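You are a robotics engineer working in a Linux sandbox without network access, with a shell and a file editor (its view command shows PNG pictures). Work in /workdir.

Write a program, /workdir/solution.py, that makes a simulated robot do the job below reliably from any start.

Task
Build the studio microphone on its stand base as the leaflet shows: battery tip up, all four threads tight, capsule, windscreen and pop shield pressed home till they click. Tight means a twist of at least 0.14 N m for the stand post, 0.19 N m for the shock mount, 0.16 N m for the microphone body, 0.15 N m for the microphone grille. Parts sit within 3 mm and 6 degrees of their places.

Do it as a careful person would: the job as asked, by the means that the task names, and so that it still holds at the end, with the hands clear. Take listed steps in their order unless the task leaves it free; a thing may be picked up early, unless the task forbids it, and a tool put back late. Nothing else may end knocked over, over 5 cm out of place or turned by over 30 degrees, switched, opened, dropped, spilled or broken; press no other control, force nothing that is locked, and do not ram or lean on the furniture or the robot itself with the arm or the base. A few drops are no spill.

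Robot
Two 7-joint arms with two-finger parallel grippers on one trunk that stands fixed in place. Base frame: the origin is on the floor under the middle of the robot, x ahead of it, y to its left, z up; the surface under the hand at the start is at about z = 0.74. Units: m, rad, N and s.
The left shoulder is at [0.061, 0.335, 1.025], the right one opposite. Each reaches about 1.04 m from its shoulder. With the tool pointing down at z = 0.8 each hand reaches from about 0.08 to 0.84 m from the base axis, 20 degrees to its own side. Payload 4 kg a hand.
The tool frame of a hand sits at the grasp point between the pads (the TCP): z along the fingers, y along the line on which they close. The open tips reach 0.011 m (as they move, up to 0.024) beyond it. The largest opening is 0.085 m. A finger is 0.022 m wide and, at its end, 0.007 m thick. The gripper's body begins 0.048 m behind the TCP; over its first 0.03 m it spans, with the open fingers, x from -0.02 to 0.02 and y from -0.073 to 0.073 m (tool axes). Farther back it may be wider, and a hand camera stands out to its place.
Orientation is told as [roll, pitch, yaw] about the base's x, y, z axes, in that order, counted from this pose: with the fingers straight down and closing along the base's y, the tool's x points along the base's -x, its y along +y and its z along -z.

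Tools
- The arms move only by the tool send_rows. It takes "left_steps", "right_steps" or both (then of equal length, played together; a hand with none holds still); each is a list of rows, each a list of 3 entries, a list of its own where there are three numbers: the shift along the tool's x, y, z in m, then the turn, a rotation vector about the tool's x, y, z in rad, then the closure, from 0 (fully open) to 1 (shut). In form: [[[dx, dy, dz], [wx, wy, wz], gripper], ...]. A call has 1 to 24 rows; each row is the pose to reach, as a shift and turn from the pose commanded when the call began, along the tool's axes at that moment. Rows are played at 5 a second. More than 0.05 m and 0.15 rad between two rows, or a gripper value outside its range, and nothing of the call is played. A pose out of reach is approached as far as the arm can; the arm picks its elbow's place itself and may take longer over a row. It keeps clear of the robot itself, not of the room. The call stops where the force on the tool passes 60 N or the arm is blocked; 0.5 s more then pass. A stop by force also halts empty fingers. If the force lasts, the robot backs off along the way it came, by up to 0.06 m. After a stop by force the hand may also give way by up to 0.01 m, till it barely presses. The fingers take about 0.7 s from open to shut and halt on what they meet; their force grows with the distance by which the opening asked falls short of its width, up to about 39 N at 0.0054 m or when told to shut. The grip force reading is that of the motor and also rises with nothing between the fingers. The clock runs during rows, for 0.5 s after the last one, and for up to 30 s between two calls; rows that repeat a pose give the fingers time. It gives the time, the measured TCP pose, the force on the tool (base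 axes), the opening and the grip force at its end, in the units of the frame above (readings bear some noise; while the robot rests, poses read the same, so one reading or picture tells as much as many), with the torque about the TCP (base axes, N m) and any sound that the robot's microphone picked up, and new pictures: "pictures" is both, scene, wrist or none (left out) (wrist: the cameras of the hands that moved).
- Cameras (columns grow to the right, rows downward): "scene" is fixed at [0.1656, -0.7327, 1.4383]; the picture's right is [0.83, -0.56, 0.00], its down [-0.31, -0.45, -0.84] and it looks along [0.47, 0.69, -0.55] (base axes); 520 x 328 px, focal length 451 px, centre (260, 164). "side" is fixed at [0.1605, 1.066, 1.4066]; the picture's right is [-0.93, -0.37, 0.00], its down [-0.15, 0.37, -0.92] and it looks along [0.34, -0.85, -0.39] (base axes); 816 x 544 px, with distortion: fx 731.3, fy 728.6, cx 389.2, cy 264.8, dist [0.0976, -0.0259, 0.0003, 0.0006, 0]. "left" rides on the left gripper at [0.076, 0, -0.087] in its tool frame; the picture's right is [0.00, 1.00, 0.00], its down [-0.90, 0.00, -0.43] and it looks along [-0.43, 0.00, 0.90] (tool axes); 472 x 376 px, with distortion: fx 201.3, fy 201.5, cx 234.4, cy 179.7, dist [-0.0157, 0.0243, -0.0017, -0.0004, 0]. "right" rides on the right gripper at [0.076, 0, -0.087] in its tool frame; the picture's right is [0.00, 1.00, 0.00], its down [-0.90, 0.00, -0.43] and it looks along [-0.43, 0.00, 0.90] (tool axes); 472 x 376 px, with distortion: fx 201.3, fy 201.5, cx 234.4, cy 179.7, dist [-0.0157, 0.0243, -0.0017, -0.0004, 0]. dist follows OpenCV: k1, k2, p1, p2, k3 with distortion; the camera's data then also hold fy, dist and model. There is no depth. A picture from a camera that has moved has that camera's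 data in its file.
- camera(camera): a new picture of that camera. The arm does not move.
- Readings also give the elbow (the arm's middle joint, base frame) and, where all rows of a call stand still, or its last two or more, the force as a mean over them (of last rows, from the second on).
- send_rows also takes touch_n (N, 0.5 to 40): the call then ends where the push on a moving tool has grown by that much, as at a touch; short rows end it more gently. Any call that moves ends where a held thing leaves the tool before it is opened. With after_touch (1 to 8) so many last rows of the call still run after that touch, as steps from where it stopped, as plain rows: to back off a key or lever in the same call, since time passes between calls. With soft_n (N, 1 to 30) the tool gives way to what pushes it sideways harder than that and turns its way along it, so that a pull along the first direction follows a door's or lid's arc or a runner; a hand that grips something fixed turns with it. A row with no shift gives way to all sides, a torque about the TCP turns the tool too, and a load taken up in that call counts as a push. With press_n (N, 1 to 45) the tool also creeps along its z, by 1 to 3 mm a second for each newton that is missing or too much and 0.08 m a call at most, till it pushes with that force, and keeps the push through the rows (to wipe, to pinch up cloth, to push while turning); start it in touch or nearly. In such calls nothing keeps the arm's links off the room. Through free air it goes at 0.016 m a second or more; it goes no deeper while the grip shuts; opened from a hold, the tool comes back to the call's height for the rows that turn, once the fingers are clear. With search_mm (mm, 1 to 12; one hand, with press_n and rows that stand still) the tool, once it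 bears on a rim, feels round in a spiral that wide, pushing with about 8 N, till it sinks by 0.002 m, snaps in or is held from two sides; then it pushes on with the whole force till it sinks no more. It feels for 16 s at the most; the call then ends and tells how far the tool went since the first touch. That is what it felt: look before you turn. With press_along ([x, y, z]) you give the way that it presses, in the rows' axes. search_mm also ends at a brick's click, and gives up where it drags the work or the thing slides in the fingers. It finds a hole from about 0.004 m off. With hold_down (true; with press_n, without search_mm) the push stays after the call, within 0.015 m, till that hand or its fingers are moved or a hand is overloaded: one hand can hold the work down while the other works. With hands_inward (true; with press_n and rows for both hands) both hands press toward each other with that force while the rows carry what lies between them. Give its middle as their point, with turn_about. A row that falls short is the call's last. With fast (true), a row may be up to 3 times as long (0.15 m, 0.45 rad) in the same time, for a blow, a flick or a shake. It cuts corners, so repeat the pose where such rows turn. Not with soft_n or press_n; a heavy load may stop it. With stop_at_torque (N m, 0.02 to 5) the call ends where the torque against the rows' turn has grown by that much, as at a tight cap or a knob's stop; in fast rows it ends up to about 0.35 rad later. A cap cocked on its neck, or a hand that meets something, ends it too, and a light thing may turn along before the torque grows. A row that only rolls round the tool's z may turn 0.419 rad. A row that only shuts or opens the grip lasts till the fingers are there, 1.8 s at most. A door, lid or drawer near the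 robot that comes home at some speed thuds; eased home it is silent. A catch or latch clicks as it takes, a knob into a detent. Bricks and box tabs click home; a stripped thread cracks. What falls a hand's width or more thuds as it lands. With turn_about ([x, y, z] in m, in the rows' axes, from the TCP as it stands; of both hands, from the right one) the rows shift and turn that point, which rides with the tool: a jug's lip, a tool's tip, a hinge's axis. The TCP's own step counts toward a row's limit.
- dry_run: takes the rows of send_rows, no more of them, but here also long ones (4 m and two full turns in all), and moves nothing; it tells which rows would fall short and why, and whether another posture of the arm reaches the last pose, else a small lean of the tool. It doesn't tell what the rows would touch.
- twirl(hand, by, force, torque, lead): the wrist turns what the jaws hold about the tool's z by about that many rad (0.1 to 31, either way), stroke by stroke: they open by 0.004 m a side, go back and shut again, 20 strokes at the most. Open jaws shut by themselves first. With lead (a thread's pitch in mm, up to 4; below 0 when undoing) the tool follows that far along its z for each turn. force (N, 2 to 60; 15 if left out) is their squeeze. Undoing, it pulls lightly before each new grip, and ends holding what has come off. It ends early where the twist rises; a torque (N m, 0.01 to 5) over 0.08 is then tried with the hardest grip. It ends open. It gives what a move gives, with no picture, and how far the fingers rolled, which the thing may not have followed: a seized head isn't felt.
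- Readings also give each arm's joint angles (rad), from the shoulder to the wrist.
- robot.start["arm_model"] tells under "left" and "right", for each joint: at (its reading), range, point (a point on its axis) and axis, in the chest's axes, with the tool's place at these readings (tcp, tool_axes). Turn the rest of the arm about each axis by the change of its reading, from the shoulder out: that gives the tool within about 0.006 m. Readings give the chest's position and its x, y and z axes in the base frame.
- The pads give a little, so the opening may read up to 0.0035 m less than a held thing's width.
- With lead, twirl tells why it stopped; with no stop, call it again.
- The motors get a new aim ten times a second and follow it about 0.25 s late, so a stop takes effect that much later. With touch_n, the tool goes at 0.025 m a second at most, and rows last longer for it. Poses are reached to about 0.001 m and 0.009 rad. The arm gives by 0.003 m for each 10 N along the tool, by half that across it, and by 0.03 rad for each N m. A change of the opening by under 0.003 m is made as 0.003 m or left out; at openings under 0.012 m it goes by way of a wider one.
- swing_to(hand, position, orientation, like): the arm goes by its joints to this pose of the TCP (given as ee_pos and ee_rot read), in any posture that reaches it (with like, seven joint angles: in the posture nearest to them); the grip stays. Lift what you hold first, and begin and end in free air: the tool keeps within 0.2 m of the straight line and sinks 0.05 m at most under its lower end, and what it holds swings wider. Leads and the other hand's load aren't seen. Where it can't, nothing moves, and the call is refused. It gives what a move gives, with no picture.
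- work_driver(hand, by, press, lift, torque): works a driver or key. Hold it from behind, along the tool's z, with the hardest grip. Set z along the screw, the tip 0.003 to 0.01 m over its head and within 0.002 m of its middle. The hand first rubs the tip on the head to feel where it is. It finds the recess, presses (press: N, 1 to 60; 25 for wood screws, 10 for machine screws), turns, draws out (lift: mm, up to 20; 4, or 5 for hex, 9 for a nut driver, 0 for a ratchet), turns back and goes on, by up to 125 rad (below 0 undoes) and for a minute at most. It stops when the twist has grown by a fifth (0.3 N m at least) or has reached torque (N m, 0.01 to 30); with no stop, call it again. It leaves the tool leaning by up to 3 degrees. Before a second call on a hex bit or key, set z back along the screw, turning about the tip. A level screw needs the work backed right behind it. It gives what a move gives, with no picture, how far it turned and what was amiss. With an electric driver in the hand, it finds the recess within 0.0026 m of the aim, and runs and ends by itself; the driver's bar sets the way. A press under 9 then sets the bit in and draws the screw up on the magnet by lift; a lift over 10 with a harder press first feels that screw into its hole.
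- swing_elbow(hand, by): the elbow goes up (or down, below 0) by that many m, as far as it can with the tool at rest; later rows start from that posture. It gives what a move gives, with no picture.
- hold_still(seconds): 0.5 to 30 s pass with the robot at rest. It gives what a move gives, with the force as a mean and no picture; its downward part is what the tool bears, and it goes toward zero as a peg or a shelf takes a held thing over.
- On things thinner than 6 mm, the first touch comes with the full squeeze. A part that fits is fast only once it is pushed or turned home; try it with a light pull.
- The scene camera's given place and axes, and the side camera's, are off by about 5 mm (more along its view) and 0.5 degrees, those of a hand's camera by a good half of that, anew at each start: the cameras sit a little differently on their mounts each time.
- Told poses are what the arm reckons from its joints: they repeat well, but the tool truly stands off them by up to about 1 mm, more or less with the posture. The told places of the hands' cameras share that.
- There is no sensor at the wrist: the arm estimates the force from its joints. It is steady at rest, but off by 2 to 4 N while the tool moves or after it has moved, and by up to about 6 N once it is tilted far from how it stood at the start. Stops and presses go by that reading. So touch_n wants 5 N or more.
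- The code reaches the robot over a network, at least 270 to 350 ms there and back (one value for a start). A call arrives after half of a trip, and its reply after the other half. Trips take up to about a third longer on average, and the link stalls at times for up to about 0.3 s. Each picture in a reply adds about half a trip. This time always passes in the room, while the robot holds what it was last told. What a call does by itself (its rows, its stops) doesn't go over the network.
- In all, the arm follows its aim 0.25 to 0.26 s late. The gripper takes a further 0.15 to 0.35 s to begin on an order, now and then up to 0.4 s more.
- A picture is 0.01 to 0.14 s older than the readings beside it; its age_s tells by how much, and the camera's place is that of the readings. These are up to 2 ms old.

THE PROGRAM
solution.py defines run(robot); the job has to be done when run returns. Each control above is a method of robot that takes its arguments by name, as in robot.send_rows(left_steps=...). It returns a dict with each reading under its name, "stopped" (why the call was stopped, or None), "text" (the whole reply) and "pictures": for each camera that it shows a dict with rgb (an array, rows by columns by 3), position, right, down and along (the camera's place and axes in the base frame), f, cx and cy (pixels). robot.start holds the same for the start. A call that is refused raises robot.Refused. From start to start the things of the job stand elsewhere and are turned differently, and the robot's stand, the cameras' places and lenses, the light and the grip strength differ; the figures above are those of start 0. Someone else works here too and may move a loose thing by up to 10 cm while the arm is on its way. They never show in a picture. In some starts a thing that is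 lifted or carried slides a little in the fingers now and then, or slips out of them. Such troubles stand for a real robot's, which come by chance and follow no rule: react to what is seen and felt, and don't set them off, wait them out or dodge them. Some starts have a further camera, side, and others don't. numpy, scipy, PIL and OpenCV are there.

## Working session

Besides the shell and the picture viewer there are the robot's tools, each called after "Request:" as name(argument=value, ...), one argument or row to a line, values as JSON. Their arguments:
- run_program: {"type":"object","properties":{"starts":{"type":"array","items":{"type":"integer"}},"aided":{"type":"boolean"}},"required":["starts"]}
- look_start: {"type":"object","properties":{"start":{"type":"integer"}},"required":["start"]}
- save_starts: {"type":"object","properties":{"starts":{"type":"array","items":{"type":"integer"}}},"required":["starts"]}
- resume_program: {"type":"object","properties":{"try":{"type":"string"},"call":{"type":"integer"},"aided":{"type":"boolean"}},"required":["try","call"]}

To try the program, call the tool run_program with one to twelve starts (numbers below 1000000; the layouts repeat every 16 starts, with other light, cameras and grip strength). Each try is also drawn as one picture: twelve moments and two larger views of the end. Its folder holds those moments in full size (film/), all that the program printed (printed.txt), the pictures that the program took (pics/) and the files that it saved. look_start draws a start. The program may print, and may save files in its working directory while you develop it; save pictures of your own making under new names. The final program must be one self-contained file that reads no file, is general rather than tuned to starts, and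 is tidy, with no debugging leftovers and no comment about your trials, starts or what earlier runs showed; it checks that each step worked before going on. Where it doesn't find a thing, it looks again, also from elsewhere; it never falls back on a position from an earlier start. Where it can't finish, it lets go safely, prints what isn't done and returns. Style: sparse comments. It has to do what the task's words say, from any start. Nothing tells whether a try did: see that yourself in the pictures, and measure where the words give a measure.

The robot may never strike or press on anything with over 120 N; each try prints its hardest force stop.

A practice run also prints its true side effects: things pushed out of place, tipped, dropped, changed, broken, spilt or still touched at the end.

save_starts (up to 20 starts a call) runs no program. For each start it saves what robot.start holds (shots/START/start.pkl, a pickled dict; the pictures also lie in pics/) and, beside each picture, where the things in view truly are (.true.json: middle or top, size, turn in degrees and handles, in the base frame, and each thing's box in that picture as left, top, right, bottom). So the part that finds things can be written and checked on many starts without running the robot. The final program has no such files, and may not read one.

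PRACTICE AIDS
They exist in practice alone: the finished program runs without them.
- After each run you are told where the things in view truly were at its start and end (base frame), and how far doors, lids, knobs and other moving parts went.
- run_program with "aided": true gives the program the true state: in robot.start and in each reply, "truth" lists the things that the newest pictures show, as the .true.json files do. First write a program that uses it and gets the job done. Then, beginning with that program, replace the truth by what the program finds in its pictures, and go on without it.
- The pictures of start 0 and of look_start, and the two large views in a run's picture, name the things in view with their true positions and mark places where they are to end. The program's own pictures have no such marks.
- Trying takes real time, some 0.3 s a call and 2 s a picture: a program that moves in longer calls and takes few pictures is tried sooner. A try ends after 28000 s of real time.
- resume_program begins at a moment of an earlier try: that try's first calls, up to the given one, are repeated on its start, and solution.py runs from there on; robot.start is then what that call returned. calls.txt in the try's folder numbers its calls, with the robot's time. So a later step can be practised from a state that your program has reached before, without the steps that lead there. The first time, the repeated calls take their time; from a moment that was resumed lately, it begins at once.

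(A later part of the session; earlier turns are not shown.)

```bash
cd /workdir; cat src/3_vision.py src/4_scene.py; cut -c1-150 src/2_colours.py | head -20
```

```text
PALM_ROW = 285


class View:
    """A wrist picture, undistorted, with the odds of each material at each pixel."""

    def __init__(self, picture, correction, gap):
        self.focal = np.array([picture["f"], picture.get("fy", picture["f"])])
        self.centre = np.array([picture["cx"], picture["cy"]]) - 0.5
        self.told_p = np.array(picture["position"])
        self.told_R = np.column_stack([picture["right"], picture["down"], picture["along"]])
        matrix = np.eye(3)
        matrix[:2] = np.column_stack([np.diag(self.focal), self.centre])
        lens = np.array(picture.get("dist", [0.0] * 5))
        rgb = np.ascontiguousarray(picture["rgb"], dtype=np.uint8)
        self.size = np.array(rgb.shape[1::-1])
        seen = cv2.undistort(np.full(rgb.shape[:2], 255, np.uint8), matrix, lens)
        seen[PALM_ROW:] = 0
        self.p, self.R = CAMERA_PLACE, frame(CAMERA_ALONG, [0, 1, 0])
        for finger in hand_spheres(gap)[:-len(PALM), :3].reshape(2, -1, 3):
            outline = cv2.convexHull(self.project(finger).astype(np.int32))
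            cv2.polylines(cv2.fillConvexPoly(seen, outline, 0), [outline], True, 0, 14)
        self.seen = seen == 255
        self.aim(correction)
        logs = np.log(cv2.undistort(rgb, matrix, lens).astype(np.float32) + 8)
        green = logs[..., 1]
        chroma = cv2.GaussianBlur(logs @ LOG_COLOUR_AXES.T, (0, 0), 0.7)
        grain = cv2.GaussianBlur(np.abs(green - cv2.GaussianBlur(green, (0, 0), 1.5)), (0, 0), 1.5)
        self.colour = np.dstack([chroma, green, np.log(grain + 0.02)])

    def aim(self, correction):
        """Place the camera, given its shift and turn from where it is told to be."""
        self.p = self.told_p + self.told_R @ correction[:3]
        self.R = self.told_R @ turn(correction[3:])

    def project(self, points):
        local = (points - self.p) @ self.R
        return local[..., :2] / np.maximum(local[..., 2:], 1e-3) * self.focal + self.centre

    def sample(self, image, points):
        """The image's values where the points appear, and which of them are seen at all."""
        pixels = np.rint(self.project(points)).astype(int)
        inside = np.clip(pixels, 0, self.size - 1)
        at = inside[:, 1], inside[:, 0]
        return image[at], self.seen[at] & (inside == pixels).all(axis=1)

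    def classify(self, mat):
        pixels = grid(np.arange(self.size[1]), np.arange(self.size[0]))[:, ::-1]
        rays = np.c_[(pixels - self.centre) / self.focal, np.ones(len(pixels))] @ self.R.T
        self.ground = mat.backdrop(self.p, rays).reshape(self.seen.shape)
        self.balance()
        mean, spread = COLOURS[:, 3:7], COLOURS[:, 7:]
        x = self.colour.reshape(-1, 4)
        log_density = (x ** 2 @ (-0.5 / spread ** 2).T + x @ (mean / spread ** 2).T
                       - np.sum(0.5 * (mean / spread) ** 2 + np.log(spread), axis=1))
        density = np.exp(log_density - log_density.max(axis=1, keepdims=True))
        density *= np.where(self.ground.reshape(-1, 1) == WOOD, COLOURS[:, 1], COLOURS[:, 2])
        odds = density @ (COLOURS[:, :1] == np.arange(MIRROR + 1)) + 1e-12
        odds /= odds.sum(axis=1, keepdims=True)
        # The side of upright metal mostly mirrors what it stands on.
        odds[:, MIRROR] = (0.3 * odds[:, [*METALS, GREY, BLACK, MESH]].sum(axis=1)
                           + 0.7 * odds[:, [WOOD, TEAL]].sum(axis=1))
        self.odds = np.log(odds + 0.02).astype(np.float32).reshape(*self.seen.shape, -1)

    def balance(self):
        offsets = np.concatenate([self.colour[self.seen & (self.ground == material)][::7, :3] - usual
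                                  for material, usual in GROUND_COLOURS.items()])
        if len(offsets) > 100:
            cast = np.median(offsets, axis=0)
            for reach in (0.25, 0.12):
                cast = np.median(offsets[norm(offsets[:, :2] - cast[:2]) <= reach], axis=0)
            self.colour[..., :3] -= np.nan_to_num(cast)

    def paint(self, thing, p, R, margin=0):
        """For each pose: a window of the picture, and 1 + the material expected in it or 0."""
        pixels = self.project(placed(thing.corners, p, R))
        low = np.clip(pixels.min(axis=1) - margin, 0, self.size).astype(int)
        high = np.clip(pixels.max(axis=1) + margin + 2, 0, self.size).astype(int)
        fixed = np.rint(np.clip(pixels - low[:, None], -2000, 2000) * 16).astype(np.int32)
        level = np.sum((self.p - p) * R[:, :, 2], axis=1)
        orders = np.argsort(-np.abs(thing.levels - level[:, None]), axis=1)
        for (u0, v0), (u1, v1), corners, order, up in zip(low, high, fixed, orders, R[:, 2, 2]):
            labels = np.zeros((v1 - v0, u1 - u0), np.uint8)
            for i in order if labels.size else ():
                outline, material = corners[thing.cuts[i]:thing.cuts[i + 1]], thing.pieces[i].material
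                if material in METALS and abs(up) > 0.8:
                    cv2.fillConvexPoly(labels, cv2.convexHull(outline), 1 + MIRROR, shift=4)
                    outline = outline.reshape(2, -1, 2)[int(up > 0)]
                cv2.fillConvexPoly(labels, cv2.convexHull(outline), 1 + material, shift=4)
            yield (slice(v0, v1), slice(u0, u1)), labels


class Mat:
    """The mat with the leaflet that leans on it."""

    def __init__(self, views):
        cells = grid(np.arange(0.25, 1.0, 0.004), np.arange(-0.7, 0.7, 0.004), [MAT])
        votes = np.zeros(len(cells))
        samples = [view.sample(view.colour[..., :2] @ [1, 0.5], cells) for view in views]
        wood = np.percentile(np.concatenate([warmth[seen] for warmth, seen in samples]), 65)
        for warmth, seen in samples:
            votes += seen * ((warmth < wood - 0.48) * 1.0 - (warmth > wood - 0.25))
        cells, votes = cells[votes != 0], np.sign(votes[votes != 0])
        near = cells[(votes > 0) & (cells[:, 0] > 0.38)]
        if len(near) < 1500:
            raise Trouble("the mat was not found")
        guess = np.array([np.percentile(near[:, 0], 10), np.median(near[:, 1]), 0.0])

        def agreement(change):
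            x, y, yaw = guess + change
            self.p, self.R = np.array([x, y, MAT]), turn(UP * yaw)
            return votes @ np.clip(0.5 - self.outside(self.local(cells)) / 0.004, 0, 1)

        best, _ = climb(lambda changes: np.array([agreement(c) for c in changes]),
                        [0.02, 0.02, 0.04], 5)
        agreement(best)
        self.leaflet_normal = np.array([-np.cos(LEAFLET_LEAN), 0, np.sin(LEAFLET_LEAN)])

    def local(self, points):
        return (points - self.p) @ self.R

    @staticmethod
    def outside(local):
        return np.maximum(-local[..., 0], np.abs(local[..., 1]) - MAT_HALF_WIDTH)

    def height(self, points):
        return np.where(self.outside(self.local(points)) < 0.001, MAT, DESK)

    def before_leaflet(self, local):
        return (local - [LEAFLET_FOOT, 0, 0]) @ self.leaflet_normal

    def backdrop(self, origin, rays):
        """The material that each ray meets where no part is in the way."""
        origin, rays = self.local(origin), rays @ self.R
        hits = origin + rays * (origin[2] / np.maximum(-rays[:, 2:], 1e-6))
        ground = np.where(self.outside(hits) < 0, TEAL, WOOD)
        ground[(hits[:, 0] < -0.25) | (hits[:, 0] > 0.48) | (np.abs(hits[:, 1]) > 0.9)] = UNKNOWN
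        closing = np.maximum(-rays @ self.leaflet_normal, 1e-6)
        hits = origin + rays * (self.before_leaflet(origin) / closing)[:, None]
        ground[(np.abs(hits[:, 1]) < LEAFLET_HALF_WIDTH) & (np.abs(hits[:, 2] - 0.135) < 0.135)] = PAPER
        return ground


class Fit:
    """Scores poses of one thing by how much better they explain the pictures than its absence."""

    def __init__(self, scene, thing, views):
        self.mat, self.thing, self.views, self.gains = scene.mat, thing, views, []
        for view in views:
            expected, taken = view.ground.copy(), np.zeros_like(view.seen)
            for other in sorted(scene.things(thing), key=lambda t: -norm(t.middle - view.p)):
                (window, labels), = view.paint(other, other.p[None], other.R[None])
                expected[window][labels > 0] = labels[labels > 0] - 1
                taken[window] |= labels > 0
            gain = np.zeros((*taken.shape, MIRROR + 3), np.float32)
            gain[..., 1:-1] = view.odds - np.take_along_axis(view.odds, expected[..., None], 2)
            gain[..., -1] = -gain.max(axis=2)
            gain[taken] = np.maximum(gain[taken], 0) / 2
            gain[~view.seen] = 0
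            self.gains.append(gain)
        self.index = np.arange(taken.size).reshape(taken.shape) * (MIRROR + 3)

    def evidence(self, p, R, rim=False):
        """Summed gain of each pose; with rim, less what is left unexplained just around it."""
        total = np.zeros(len(p))
        for view, gain in zip(self.views, self.gains):
            for i, (window, labels) in enumerate(view.paint(self.thing, p, R, 4 * rim)):
                if rim and labels.size:
                    near, far = (cv2.dilate(labels, np.ones((n, n), np.uint8)) for n in (3, 9))
                    labels[(far > 0) & (near == 0)] = MIRROR + 2
                total[i] += gain.take(self.index[window] + labels).sum()
        return total

    def area(self, p, R):
        """The pixels that the thing would show in all the pictures together."""
        return sum(np.count_nonzero(view.seen[window] & (labels > 0)) for view in self.views
                   for window, labels in view.paint(self.thing, p[None], R[None]))

    def quality(self, p, R):
        return self.evidence(p[None], R[None], rim=True)[0] / (self.area(p, R) + 100)

    def settle(self, p, R):
        points = placed(self.thing.skin, p, R)
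        return p - UP * (points[..., 2] - self.mat.height(points)).min(axis=-1)[..., None]

    def refine(self, p, R, step=0.004, halvings=3):
        thing = self.thing
        centre = UP * thing.length / 2
        if thing.round:
            R = frame(R[:, 2], UP + [0.01, 0.003, 0])
        middle, area = p + R @ centre, self.area(p, R) + 100
        lever = max(thing.length / 2, thing.radius)

        def poses(changes):
            changes = np.pad(changes, ((0, 0), (0, thing.round)))
            turned = R @ turn(changes[:, 3:] / lever)
            rest = self.settle(middle + changes[:, :3] - turned @ centre, turned)
            return rest + UP * changes[:, 2:3], turned

        def score(changes):
            ps, Rs = poses(changes)
            height = (ps + Rs @ centre)[:, 2] + 2 * np.abs(changes[:, 2])
            return self.evidence(ps, Rs) / area - 25 * height

        best, _ = climb(score, [step] * (6 - thing.round), halvings)
        ps, Rs = poses(best[None])
        return ps[0], Rs[0]

    def slide(self, p, R, rise=False, spin=False):
        """The best fit that is only shifted sideways, and perhaps raised or spun."""
        free = np.flatnonzero([True, True, rise, spin])

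        def poses(changes):
            changes = changes @ np.eye(4)[free]
            return p + changes[:, :3], turn(UP * changes[:, 3:] / SOCKET_REACH) @ R

        best, _ = climb(lambda changes: self.evidence(*poses(changes)), [0.003] * len(free), 4)
        ps, Rs = poses(best[None])
        return ps[0], Rs[0]

    def postures(self):
        around = np.linspace(0, 2 * np.pi, 16, endpoint=False)
        if self.thing.name == "base":
            return turn(UP * around[:, None])
        lying = frame(heading(around), UP)
        return np.concatenate([lying, [np.eye(3), TOOL_DOWN]]) if self.thing.round else lying

    def spots(self, cue, count=6):
        """Places on the desk where the pictures agree on a blob of the cue's size and colour."""
        along, across = np.arange(-0.27, LEAFLET_FOOT + 0.1, 0.005), np.arange(-0.6, 0.6, 0.005)
        cells = placed(grid(along, across, [0]), self.mat.p, self.mat.R)
        cells[:, 2] = self.mat.height(cells) + 1.4 * cue.half.min()
        own = [1 + piece.material for piece in self.thing.solids]
        votes, voters = np.zeros(len(cells)), np.zeros(len(cells))
        for view, gain in zip(self.views, self.gains):
            values, seen = view.sample(gain, cells)
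            votes += seen * np.maximum(values[:, own].max(axis=1) + values[:, 1 + cue.material], 0)
            voters += seen
        votes = (votes / (voters + 0.5)).reshape(len(along), -1)
        blur = 0.7 * cue.half[0] / 0.005
        blobs = cv2.GaussianBlur(votes, (0, 0), blur) - cv2.GaussianBlur(votes, (0, 0), 2.5 * blur)
        peaks = np.flatnonzero(blobs == cv2.dilate(blobs, np.ones((5, 5), np.uint8)))
        return cells[peaks[np.argsort(-blobs.flat[peaks])[:count]]]

    def search(self):
        """The best fits anywhere on the desk, as (p, R), the best one first."""
        cue = max(self.thing.solids, key=lambda piece: piece.half[0] * piece.half[1:].max())
        turns, starts = self.postures(), []
        for spot in self.spots(cue):
            ps = self.settle(spot - turns @ cue.centre, turns)
            scores = self.evidence(ps, turns, rim=True)
            starts += [(scores[i], ps[i], turns[i]) for i in np.argsort(-scores)[:3]]
        starts.sort(key=lambda start: -start[0])
        fits = [self.refine(p, R, 0.006, 1) for _, p, R in starts[:6]]
        return self.choose([self.refine(*pose) for pose in self.variants(*self.choose(fits))])

    def variants(self, p, R):
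        """The pose, and others that look much like it."""
        if self.thing.name == "base":
            turns = R @ turn(UP * np.linspace(0, 2 * np.pi, 48)[:, None])
            return [(p, turns[self.evidence(np.tile(p, (48, 1)), turns).argmax()])]
        if self.thing.round:
            return [(p, R), (p + R[:, 2] * self.thing.length, R @ TOOL_DOWN)]
        return [(p, R)]

    def choose(self, poses):
        return poses[self.evidence(*map(np.array, zip(*poses)), rim=True).argmax()]


class Scene:
    """What is known of the desk: the mat, what is fixed on it, and the parts."""

    def __init__(self):
        self.mat, self.fixtures = None, []
        self.parts = {name: Thing(name, pieces) for name, pieces in SHAPES.items()}
        self.base = self.parts["base"]

    def find_mat(self, views):
        self.mat, self.fixtures = Mat(views), []
        for name, (place, pieces) in FIXTURES.items():
            fixture = Thing(name, pieces)
            fixture.p, fixture.R = self.mat.p + self.mat.R @ place, self.mat.R
            self.fixtures.append(fixture)

    def things(self, apart_from=None):
        return [thing for thing in (*self.fixtures, *self.parts.values())
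                if thing is not apart_from and thing.p is not None]

    def headroom(self, spheres):
        """How far each set of spheres is above the desk and the mat."""
        local = self.mat.local(spheres[..., :3])
        above_mat = np.maximum(local[..., 2], self.mat.outside(local))
        return (np.minimum(spheres[..., 2] - DESK, above_mat) - spheres[..., 3]).min(axis=-1)

    def clearance(self, spheres, apart_from=None):
        """How far each set of spheres is from all that stands on the desk or around it."""
        points = spheres[..., :3]
        local = self.mat.local(points)
        aside = np.abs(local[..., 1])
        between = np.minimum(aside - LEAFLET_HALF_WIDTH, OTHER_LEAFLETS - aside)
        least = np.max([self.mat.before_leaflet(local), local[..., 2] - LEAFLET_TOP, between], axis=0)
        least = np.min([least, WALL - local[..., 0], norm(points[..., :2]) - TRUNK], axis=0)
        for thing in self.things(apart_from):
            least = np.minimum(least, thing.distance(points))
        return (least - spheres[..., 3]).min(axis=-1)

    def stands(self, part):
        """Whether the part is upright, and wholly on or off the mat."""
        return (angle_between(part.axis, UP) < 0.1
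                and abs(self.mat.outside(self.mat.local(part.p))) > part.radius)

    def seat(self, part):
        """The part's place in the finished microphone; the pop shield's x points at it."""
        p = self.base.p + UP * SEATS[part.name].bottom
        if part.round:
            return p, np.eye(3)
        return p + self.base.R[:, 0] * SOCKET_REACH, self.base.R @ turn(np.pi * UP)

    def join(self, part):
        """Make the seated part one thing with the base, leaving out what is hidden."""
        seat = SEATS[part.name]
        if part.round:
            lower = [piece.cut(0, -1, seat.joint) if piece.round else piece for piece in self.base.pieces]
            upper = [piece.cut(seat.bottom, seat.joint, 1) for piece in part.pieces]
            self.base.shape([piece for piece in lower + upper if piece])
            del self.parts[part.name]


# ---------------------------------------------------------------- pictures

# Log colours as warmth, tint, lightness and grain, once the wood and the mat in a picture are
# brought to GROUND_COLOURS. Each row is a Gaussian of one material: its weight before wood and
# before anything else (metal mirrors what it stands on), four means and four spreads.
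COLOURS = np.array([
    [UNKNOWN, 0.05, 0.05, 0.10, 0.00, 4.4, -2.2, 0.600, 0.400, 0.90, 1.00],
    [WOOD, 0.81, 0.81, 0.40, -0.03, 4.9, -3.3, 0.039, 0.018, 0.16, 0.31],
    [WOOD, 0.19, 0.19, 0.36, -0.03, 4.6, -2.3, 0.083, 0.024, 0.29, 0.67],
    [TEAL, 0.94, 0.94, -0.11, -0.16, 4.6, -3.4, 0.025, 0.019, 0.16, 0.34],
    [TEAL, 0.06, 0.06, -0.09, -0.14, 4.4, -2.3, 0.034, 0.024, 0.30, 0.77],
    [PAPER, 0.84, 0.84, 0.08, -0.04, 5.2, -3.1, 0.027, 0.017, 0.16, 0.68],
    [PAPER, 0.16, 0.16, 0.10, -0.04, 4.3, -2.1, 0.057, 0.027, 0.46, 0.62],
    [GREY, 1.00, 1.00, 0.03, -0.02, 4.2, -3.2, 0.029, 0.019, 0.16, 0.56],
    [BLACK, 0.71, 0.57, 0.08, -0.02, 3.8, -2.7, 0.067, 0.030, 0.26, 0.64],
    [BLACK, 0.29, 0.43, 0.13, -0.04, 3.4, -1.8, 0.150, 0.055, 0.48, 0.52],
    [CORD, 1.00, 1.00, 0.31, 0.37, 3.2, -1.3, 0.135, 0.199, 0.54, 0.44],
    [STEEL, 0.60, 0.36, 0.13, -0.04, 4.6, -2.5, 0.094, 0.024, 0.22, 0.55],
```

```bash
cd /workdir; cat src/5_arm.py src/6_plan.py
```

```text
# ---------------------------------------------------------------- arms

def path(corners, R0, R1, stride, turned=(0, 1), winding=0):
    """Rows of poses along the corners, with a rest at each; turned is the share of the way from
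    R0 to R1 at each corner. The tool's z swings the short way, and the tool rolls about it."""
    swing = unit(np.cross(R0[:, 2], R1[:, 2])) * angle_between(R0[:, 2], R1[:, 2])
    rest = (turn(swing) @ R0).T @ R1
    roll = np.arctan2(rest[1, 0], rest[0, 0]) + 2 * np.pi * winding
    keys, rows = np.c_[corners, turned], []
    for start, end in zip(keys, keys[1:]):
        angle = (end[3] - start[3]) * np.hypot(norm(swing), roll)
        count = int(np.ceil(max(norm(end[:3] - start[:3]) / stride, angle / 0.1)))
        rows += [*np.linspace(start, end, count + 1)[1:], end]
    rows = np.array(rows)
    return rows[:, :3], turn(rows[:, 3:] * swing) @ R0 @ turn(rows[:, 3:] * UP * roll)


class Arm:
    def __init__(self, robot, hand):
        self.robot, self.hand, self.side = robot, hand, SIDES[hand]
        model, chest = robot.start["arm_model"][hand], np.array(robot.start["chest position"])
        self.zero, self.limits = np.array(model["at"]), np.array(model["range"]).T
        self.pivots, self.axes = np.array(model["point"]) + chest, unit(np.array(model["axis"]))
        self.tcp = np.array(model["tcp"]) + chest
        self.tool = Rotation.from_matrix(np.array(model["tool_axes"]).T).as_matrix()
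        self.correction = np.zeros(6)
        self.closure, self.heard = 0.0, ""
        self.load = None
        self.read(robot.start)

    def read(self, reply):
        self.p = np.array(reply[f"{self.hand}_ee_pos"])
        self.R = Rotation.from_euler("xyz", reply[f"{self.hand}_ee_rot"]).as_matrix() @ TOOL_DOWN
        self.q = np.array(reply[f"{self.hand}_joint angles"])
        self.gap = reply[f"{self.hand}_finger_gap"]
        self.force = np.array(reply[f"{self.hand}_ft_force"])
        self.torque = np.array(reply[f"{self.hand}_ft_torque"])
        self.stopped = reply.get("stopped") or ""
        self.heard += " ".join(line for line in reply["text"].splitlines() if line.startswith("heard"))
        return reply

    def kinematics(self, q):
        """Tool poses, Jacobians and the joints' places for a batch of joint angles."""
        R, shift = np.tile(np.eye(3), (len(q), 1, 1)), np.zeros((len(q), 3))
        pivots, axes = np.empty((2, len(q), 7, 3))
        for i in range(7):
            pivots[:, i], axes[:, i] = R @ self.pivots[i] + shift, R @ self.axes[i]
            R = R @ turn(np.outer(q[:, i] - self.zero[i], self.axes[i]))
            shift = pivots[:, i] - R @ self.pivots[i]
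        p = R @ self.tcp + shift
        jacobian = np.concatenate([np.cross(axes, p[:, None] - pivots), 0.3 * axes], axis=2)
        return p, R @ self.tool, jacobian.transpose(0, 2, 1), pivots

    def solve(self, p, R, near=None, rounds=25):
        """Joint angles for a batch of poses, and their strain: 0 easy, over 1 out of reach."""
        if near is None:
            way = p - 0.3 * R[:, :, 2] - self.pivots[1]
            q = np.tile([0, 0.5, 0, 1.5, 0, 1.1, 0], (len(p), 1))
            q[:, 0] = self.axes[0, 2] * np.arctan2(way[:, 1], way[:, 0])
            rest = self.kinematics(q)[1].transpose(0, 2, 1) @ R
            q[:, 6] = np.arctan2(rest[:, 1, 0], rest[:, 0, 0]) * (self.axes[6] @ self.tool[:, 2])
        else:
            q = np.broadcast_to(near, (len(p), 7)).copy()
        low, high = self.limits - [[0] * 6 + [9], [0] * 6 + [-9]]
        for _ in range(rounds):
            at, axes, jacobian, _ = self.kinematics(q)
            error = np.c_[p - at, 0.3 * Rotation.from_matrix(R @ axes.transpose(0, 2, 1)).as_rotvec()]
            transposed = jacobian.transpose(0, 2, 1)
            inverse = transposed @ np.linalg.inv(jacobian @ transposed + 2e-4 * np.eye(6))
            wish = (0.3 * (np.clip(q, low + 0.5, high - 0.5) - q) - q * [0, 0, 0.1, 0, 0, 0, 0])
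            step = wish + (inverse @ (error[..., None] - jacobian @ wish[..., None]))[..., 0]
            q = np.clip(q + step / np.maximum(1, np.abs(step).max(axis=1) / 0.4)[:, None], low, high)
        if near is None:
            q[:, 6] = (q[:, 6] + np.pi) % (2 * np.pi) - np.pi
        room = np.c_[q - self.limits[0], self.limits[1] - q, 1.6 - q[:, 0], q[:, 3] - 0.25, q[:, 5] - 0.05]
        strain = np.maximum(0, 1 - room / 0.45) ** 2 * 1.7
        return q, strain.max(axis=1) + np.maximum(0, norm(error) - 0.002) / 0.003

    def forearm(self, q):
        """Spheres along the lower forearm, for a batch of joint angles."""
        pivots = self.kinematics(q)[3]
        centres = pivots[:, 5:6] + (pivots[:, 3:4] - pivots[:, 5:6]) * np.linspace(0, 0.45, 4)[:, None]
        return np.pad(centres, ((0, 0), (0, 0), (0, 1)), constant_values=0.06)

    def play(self, ps, Rs, **options):
        """Send the tool through these poses; False if a call was stopped."""
        for first in range(0, len(ps), 24):
            shifts = (ps[first:first + 24] - self.p) @ self.R
            turns = Rotation.from_matrix(self.R.T @ Rs[first:first + 24]).as_rotvec()
            rows = [[s, t, self.closure] for s, t in zip(shifts.tolist(), turns.tolist())]
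            self.read(self.robot.send_rows(**{f"{self.hand}_steps": rows}, **options))
            if self.stopped:
                return False
        return True

    def move(self, p, R=None, stride=0.02, **options):
        return self.play(*path([self.p, p], self.R, self.R if R is None else R, stride), **options)

    def settle_at(self, p, R):
        for _ in range(3):
            if norm(p - self.p) > 0.0004 or norm(R - self.R).max() > 0.004:
                self.move(p, R)

    def grip(self, gap):
        self.closure = float(np.clip(1 - gap / WIDEST, 0, 1))
        self.play(self.p[None], self.R[None])

    def press(self, force, seconds, **options):
        rows = int(5 * seconds)
        self.play(np.tile(self.p, (rows, 1)), np.tile(self.R, (rows, 1, 1)), press_n=force, **options)


# ---------------------------------------------------------------- planning

FITTER = "right"
SOCKET_HEADING = np.radians(-50)
STAND_OFF = 0.07
FIT, STAND, LAY, SHIFT = range(4)
PROGRESS_COST = np.array([0.0, 1.5, 4.0, 6.5])
ROUND = np.arange(0, 360, 15)
SLANTS = 15, 30, 45, 55, 62, 68, 80, 90, 105, 120, 130, 145, 180
DISC_THICKNESS = 8

# In mm: the width at the grip, where the fingertips are in a grip from above, and the heights
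# at which a slanted grip may cross the axis.
GRIPS = {
    "base": (26, 15, ()),
    "post": (22, 20, (22, 29)),
    "shock mount": (54, 13, (22,)),
    "body": (44, 42, (42, 33, 52)),
    "battery": (14, 38, (26, 18, 34)),
    "capsule": (26.5, 6, (15,)),
    "grille": (43, 18, (26, 34)),
    "windscreen": (57, 18, (26, 34)),
    "pop shield": (16, 201, (40, 46)),
}


@dataclass
class Grasp:
    arm: Arm
    part: Thing
    p: np.ndarray
    R: np.ndarray
    width: float
    opening: float
    use: int

    @property
    def before(self):
        return self.p - STAND_OFF * self.R[:, 2]

    def holding(self, p, R):
        """The tool's poses that bring the part, as it stands in this grasp, to p and R."""
        change = R @ self.part.R.T
        return p + change @ (self.p - self.part.p), change @ self.R


def crowding(distance, scale):
    return 4 * np.exp(-np.maximum(distance, -5 * scale) / scale)


def grips(part):
    """Ways to hold the part, in its own axes: fingertips, tool axes, width, use and cost."""
    width, top, levels = GRIPS[part.name]
    slanted = grid(SLANTS, levels, [0, 5, 12], ROUND)
    if part.name == "pop shield":
        by_handle = (np.abs(slanted[:, 0] - 55) < 15) & (slanted[:, 3] % 180 == 0)
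        rows = np.r_[grid([0], [top], [0], [90, 270], [DISC_THICKNESS], [FIT], [0]),
                     np.c_[slanted, np.tile([width, FIT, 2], (len(slanted), 1))][by_handle]]
    else:
        slant, level, depth, _ = slanted.T
        cost = 0.8 - depth / 24 + np.abs(level - levels[:1]) / 20 + 0.3 * (slant == 68)
        rows = np.r_[grid([0], [top], [0], ROUND, [width], [FIT, STAND], [0]),
                     np.c_[slanted, 0 * slant + width, np.digitize(slant, [0, 70, 160]), cost]]
    slant, level, depth, around, widths, use, cost = rows.T
    slant, radial = np.radians(slant)[:, None], heading(np.radians(around))
    along, closing = -np.cos(slant) * UP - np.sin(slant) * radial, np.cross(UP, radial)
    tips = (UP * level[:, None] + along * depth[:, None]) / 1000
    ways = [np.c_[tips, along, closing * flip, widths / 1000, use, cost] for flip in (1, -1)]
    if part.round:
        around, flip, depth = grid(np.radians(ROUND), [1, -1], [0.004, 0.009]).T
        tips = UP * part.length / 2 + heading(around) * depth[:, None]
        by_ends = np.tile([part.length, LAY, 1], (len(tips), 1))
        ways.append(np.c_[tips, heading(around), flip[:, None] * UP, by_ends])
    tips, along, closing, rest = np.split(np.concatenate(ways), [3, 6, 9], axis=1)
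    use = rest[:, 1].astype(int)
    return tips, frame(along, np.cross(closing, along)), rest[:, 0], use, rest[:, 2] + PROGRESS_COST[use]


def plan_grasp(scene, arms, part, failed=()):
    """The best grasp that brings the part nearer to being fitted."""
    tips, R, width, use, cost = grips(part)
    R, tips = part.R @ R, placed(tips, part.p, part.R)
    p = tips - R[:, :, 2] * tip_reach(width)[:, None]
    lean = angle_between(R[:, :, 2], -UP)
    closed = placed_spheres(hand_spheres(width), p, R)
    cost += crowding(scene.headroom(closed) + 0.001, 0.001) + 0.5 * lean ** 2
    cost += crowding((part.distance(closed[:, -len(PALM):, :3]) - PALM[:, 3]).min(axis=1), 0.003)
    if part.round:
        cost[(use == FIT) & (not scene.stands(part))] = np.inf
    for grasp in failed:
        cost += 3 * np.exp(-norm(p - grasp.p) / 0.02 - norm(R - grasp.R).max(axis=1) / 0.5)
    index, margin = grid(np.flatnonzero((cost < 12) & (lean < 1.22)), [0.004, 0.007, 0.012]).T
    p, R, width, use, cost = (values[index.astype(int)] for values in (p, R, width, use, cost))
    opening = np.minimum(width + 2 * margin, WIDEST)
    hand = placed_spheres(hand_spheres(opening), p, R)
    sweep = [hand - np.pad(R[:, None, :, 2] * back, ((0, 0), (0, 0), (0, 1)))
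             for back in (0, 0.009, 0.025, 0.045, STAND_OFF)]
    sweep += [placed_spheres(hand_spheres(width), p + UP * lift, R) for lift in (0, 0.025)]
    cost += crowding(np.min([scene.clearance(spheres, part) for spheres in sweep], axis=0), 0.004)
    cost += crowding((opening - width) / 2, 0.002)

    options = []
    short = np.argsort(cost)[:500]
    for arm in arms.values():
        q, strain = arm.solve(p[short], R[short])
        strain = np.maximum(strain, arm.solve(p[short] - STAND_OFF * R[short, :, 2], R[short], q, 6)[1])
        strain[scene.clearance(arm.forearm(q)) < 0.01] = np.inf
        strain[(use[short] == FIT) & (arm.hand != FITTER) & part.round] = np.inf
        away = norm(p[short] - STAND_OFF * R[short, :, 2] - arm.p) + 0.05 * norm(R[short] - arm.R).max(axis=1)
        total = cost[short] + strain + 0.4 * np.minimum(away / 0.05, 1) + 0.3 * (arm.hand != FITTER)
        options += [(total[k], Grasp(arm, part, p[i], R[i], width[i], opening[i], use[i]))
                    for k, i in enumerate(short) if strain[k] < 1]
    hopeless = set()
    for total, grasp in sorted(options, key=lambda option: option[0]):
        kind = grasp.arm, grasp.use, *np.round(part.axis @ np.c_[grasp.R, grasp.p], 3)
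        if total < 16 and kind not in hopeless:
            if can_fit(scene, grasp) if grasp.use == FIT else plan_place(scene, arms, grasp):
                grasp.total = total
                return grasp
            if part.round and grasp.use != FIT:
                hopeless.add(kind)
    raise Trouble(f"the {part.name} is out of the hands' reach")


def rolled(R, angle):
    return R @ turn(UP * np.asarray(angle)[..., None])


def can_fit(scene, grasp):
    """Whether the hand can centre the part by a crosswise grip, and bring it to its seat."""
    part, arm = grasp.part, grasp.arm
    if part.name == "base":
        return False
    if not part.round:
        p, R = grasp.holding(*scene.seat(part))
        return np.isfinite(ease(scene, arm, p[None], R[None], grasp.width + 0.006, part)[0])
    R = rolled(grasp.R, np.linspace(0, np.pi / 2, 7))
    p = np.tile(grasp.p, (7, 1))
    spheres = placed_spheres(hand_spheres(grasp.opening), p, R)
    return scene.clearance(spheres, part).min() > 0.006 and arm.solve(p, R)[1].max() < 0.7


def ease(scene, arm, p, R, gap, part):
    """The cost of coming to each of these poses along the tool's z; infinite where it can't be."""
    hand, back = hand_spheres(gap), STAND_OFF * R[:, :, 2]
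    q, strain = arm.solve(p, R)
    free = scene.clearance(arm.forearm(q), part)
    for shift in (0, 0.05 * UP, -back):
        free = np.minimum(free, scene.clearance(placed_spheres(hand, p + shift, R), part))
        strain = np.maximum(strain, arm.solve(p + shift, R, q, 5)[1])
    fine = (strain < 0.9) & (free > 0.008) & (scene.headroom(placed_spheres(hand, p, R)) > 0.002)
    return np.where(fine, crowding(free, 0.008) + 2 * strain, np.inf)


def plan_place(scene, arms, grasp):
    """Where to set the grasped part down in the open, as its (p, R), or None."""
    part, mat, gap = grasp.part, scene.mat, min(grasp.width + 0.02, WIDEST)
    if part is scene.base:
        spots = placed(grid([-0.125, -0.105], np.arange(-0.24, 0.2, 0.02), [0]), mat.p, mat.R)
        turns = turn(UP * SOCKET_HEADING)[None]
        cost = 6 * np.abs(spots[:, 1] + 0.04)
    else:
        rows = [-0.14, -0.1, -0.06, 0.05, 0.08, 0.11, 0.14]
        spots = placed(grid(rows, np.arange(-0.2, 0.21, 0.04), [0]), mat.p, mat.R)
        posture = {STAND: np.eye(3), SHIFT: TOOL_DOWN}.get(grasp.use)
        if posture is None:
            posture = frame(-grasp.R[:, 2] @ part.R * [1, 1, 0], UP).T
        turns = turn(UP * np.radians(ROUND)[:, None]) @ posture
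        to_base = norm(spots - scene.base.p)
        cost = (2 * norm(spots - part.p) + 2 * to_base + 30 * np.maximum(0.15 - to_base, 0)
                + 0.5 * (mat.height(spots) < MAT) + 10 * np.maximum(spots[:, 0] - 0.6, 0))
    spots[:, 2] = mat.height(spots)
    room = scene.clearance(np.c_[spots + 0.02 * UP, np.full(len(spots), part.radius)][:, None], part)
    cost += np.where(room > 0.02, crowding(room, 0.02), np.inf)
    spot, way = grid(np.argsort(cost)[:16], range(len(turns))).T
    R = turns[way]
    p = spots[spot] - R[:, :, 2] * [1, 1, 0] * part.length / 2
    p[:, 2] -= (R[:, 2] @ part.skin.T).min(axis=1)
    at, axes = grasp.holding(p, R)
    cost = cost[spot] + ease(scene, grasp.arm, at, axes, gap, part) + 0.15 * norm(axes - grasp.R).max(axis=1)
    if grasp.use == LAY:
        top = R[:, :, 2]
        cost += ease(scene, arms[FITTER], spots[spot] + 0.045 * UP, frame(-UP - 0.55 * top, top), gap, part)
    best = cost.argmin()
    return (p[best], R[best]) if np.isfinite(cost[best]) else None


def ways(start, end, low):
    """Corners of routes up, across and down, and how far the tool has turned at each; short
    routes first, or low ones."""
    sideways, found = unit(np.cross(end - start + [1e-6, 0, 0], UP)), []
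    for rise, aside, arch, turned in grid(np.arange(0, 0.34, 0.03), [0, 0.1, -0.1, 0.2, -0.2],
                                          [0, 0.08], [0.5, 0, 1]):
        level = min(start[2], end[2]) + rise
        first, last = (p + UP * max(level - p[2], 0) for p in (start, end))
        corners = np.array([start, first, (first + last) / 2 + aside * sideways + arch * UP, last, end])
        cost = norm(np.diff(corners, axis=0)).sum() + 3 * low * corners[:, 2].max() + abs(turned - 0.5) / 8
        found.append((cost, corners, [0, 0, turned, 1, 1]))
    return [way[1:] for way in sorted(found, key=lambda way: way[0])]


def plan_route(scene, arm, p, R):
    """Rows that take the tool to p and R, clear of things and within the joints' ranges."""
    spheres, held, margin = hand_spheres(arm.gap), None, 0.025
    if arm.load:
        held, margin = arm.load.part, 0.015
        skin = (placed(held.skin[::3], held.p, held.R) - arm.load.p) @ arm.load.R
        spheres = np.r_[spheres, np.pad(skin, ((0, 0), (0, 1)))]
    q = arm.solve(np.array([arm.p, p]), np.array([arm.R, R]))[0]
    q[0, 6] += 2 * np.pi * np.round((arm.q[6] - q[0, 6]) / (2 * np.pi))
    ps, Rs = path([arm.p, p], arm.R, R, 0.05)
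    rolls = np.unwrap(np.r_[q[0, 6], arm.solve(ps, Rs)[0][:, 6]])
    winding = np.round((q[1, 6] - rolls[-1]) / (2 * np.pi) * (arm.axes[6] @ arm.tool[:, 2]))
    best, least = None, 1.0
    for corners, turned in ways(arm.p, p, bool(held)):
        ps, Rs = path(corners, arm.R, R, 0.025 if held else 0.04, turned, winding)
        fault = 0
        if scene.mat:
            shapes = placed_spheres(spheres, ps, Rs)
            free = np.minimum(scene.clearance(shapes, held), scene.headroom(shapes) - 0.008)
            from_ends = np.minimum(norm(ps - arm.p), norm(ps - p))
            wanted = np.minimum(margin, min(free[0], free[-1]) + 0.15 * from_ends)
            fault = max(0, (wanted - free).max()) / (0.75 * margin)
        if fault < least:
            q, strain = arm.solve(ps, Rs, rounds=15)
            fault += 2 * max(0, strain.max() - max(0.6, strain[0], strain[-1]))
            fault += bool(scene.mat and scene.clearance(arm.forearm(q), held).min() < -0.005)
        if fault < least - 0.1:
            best, least = (ps, Rs), fault
        if least < 0.2:
            break
    if best is None:
        raise Trouble(f"the {arm.hand} arm finds no way")
    return best
```

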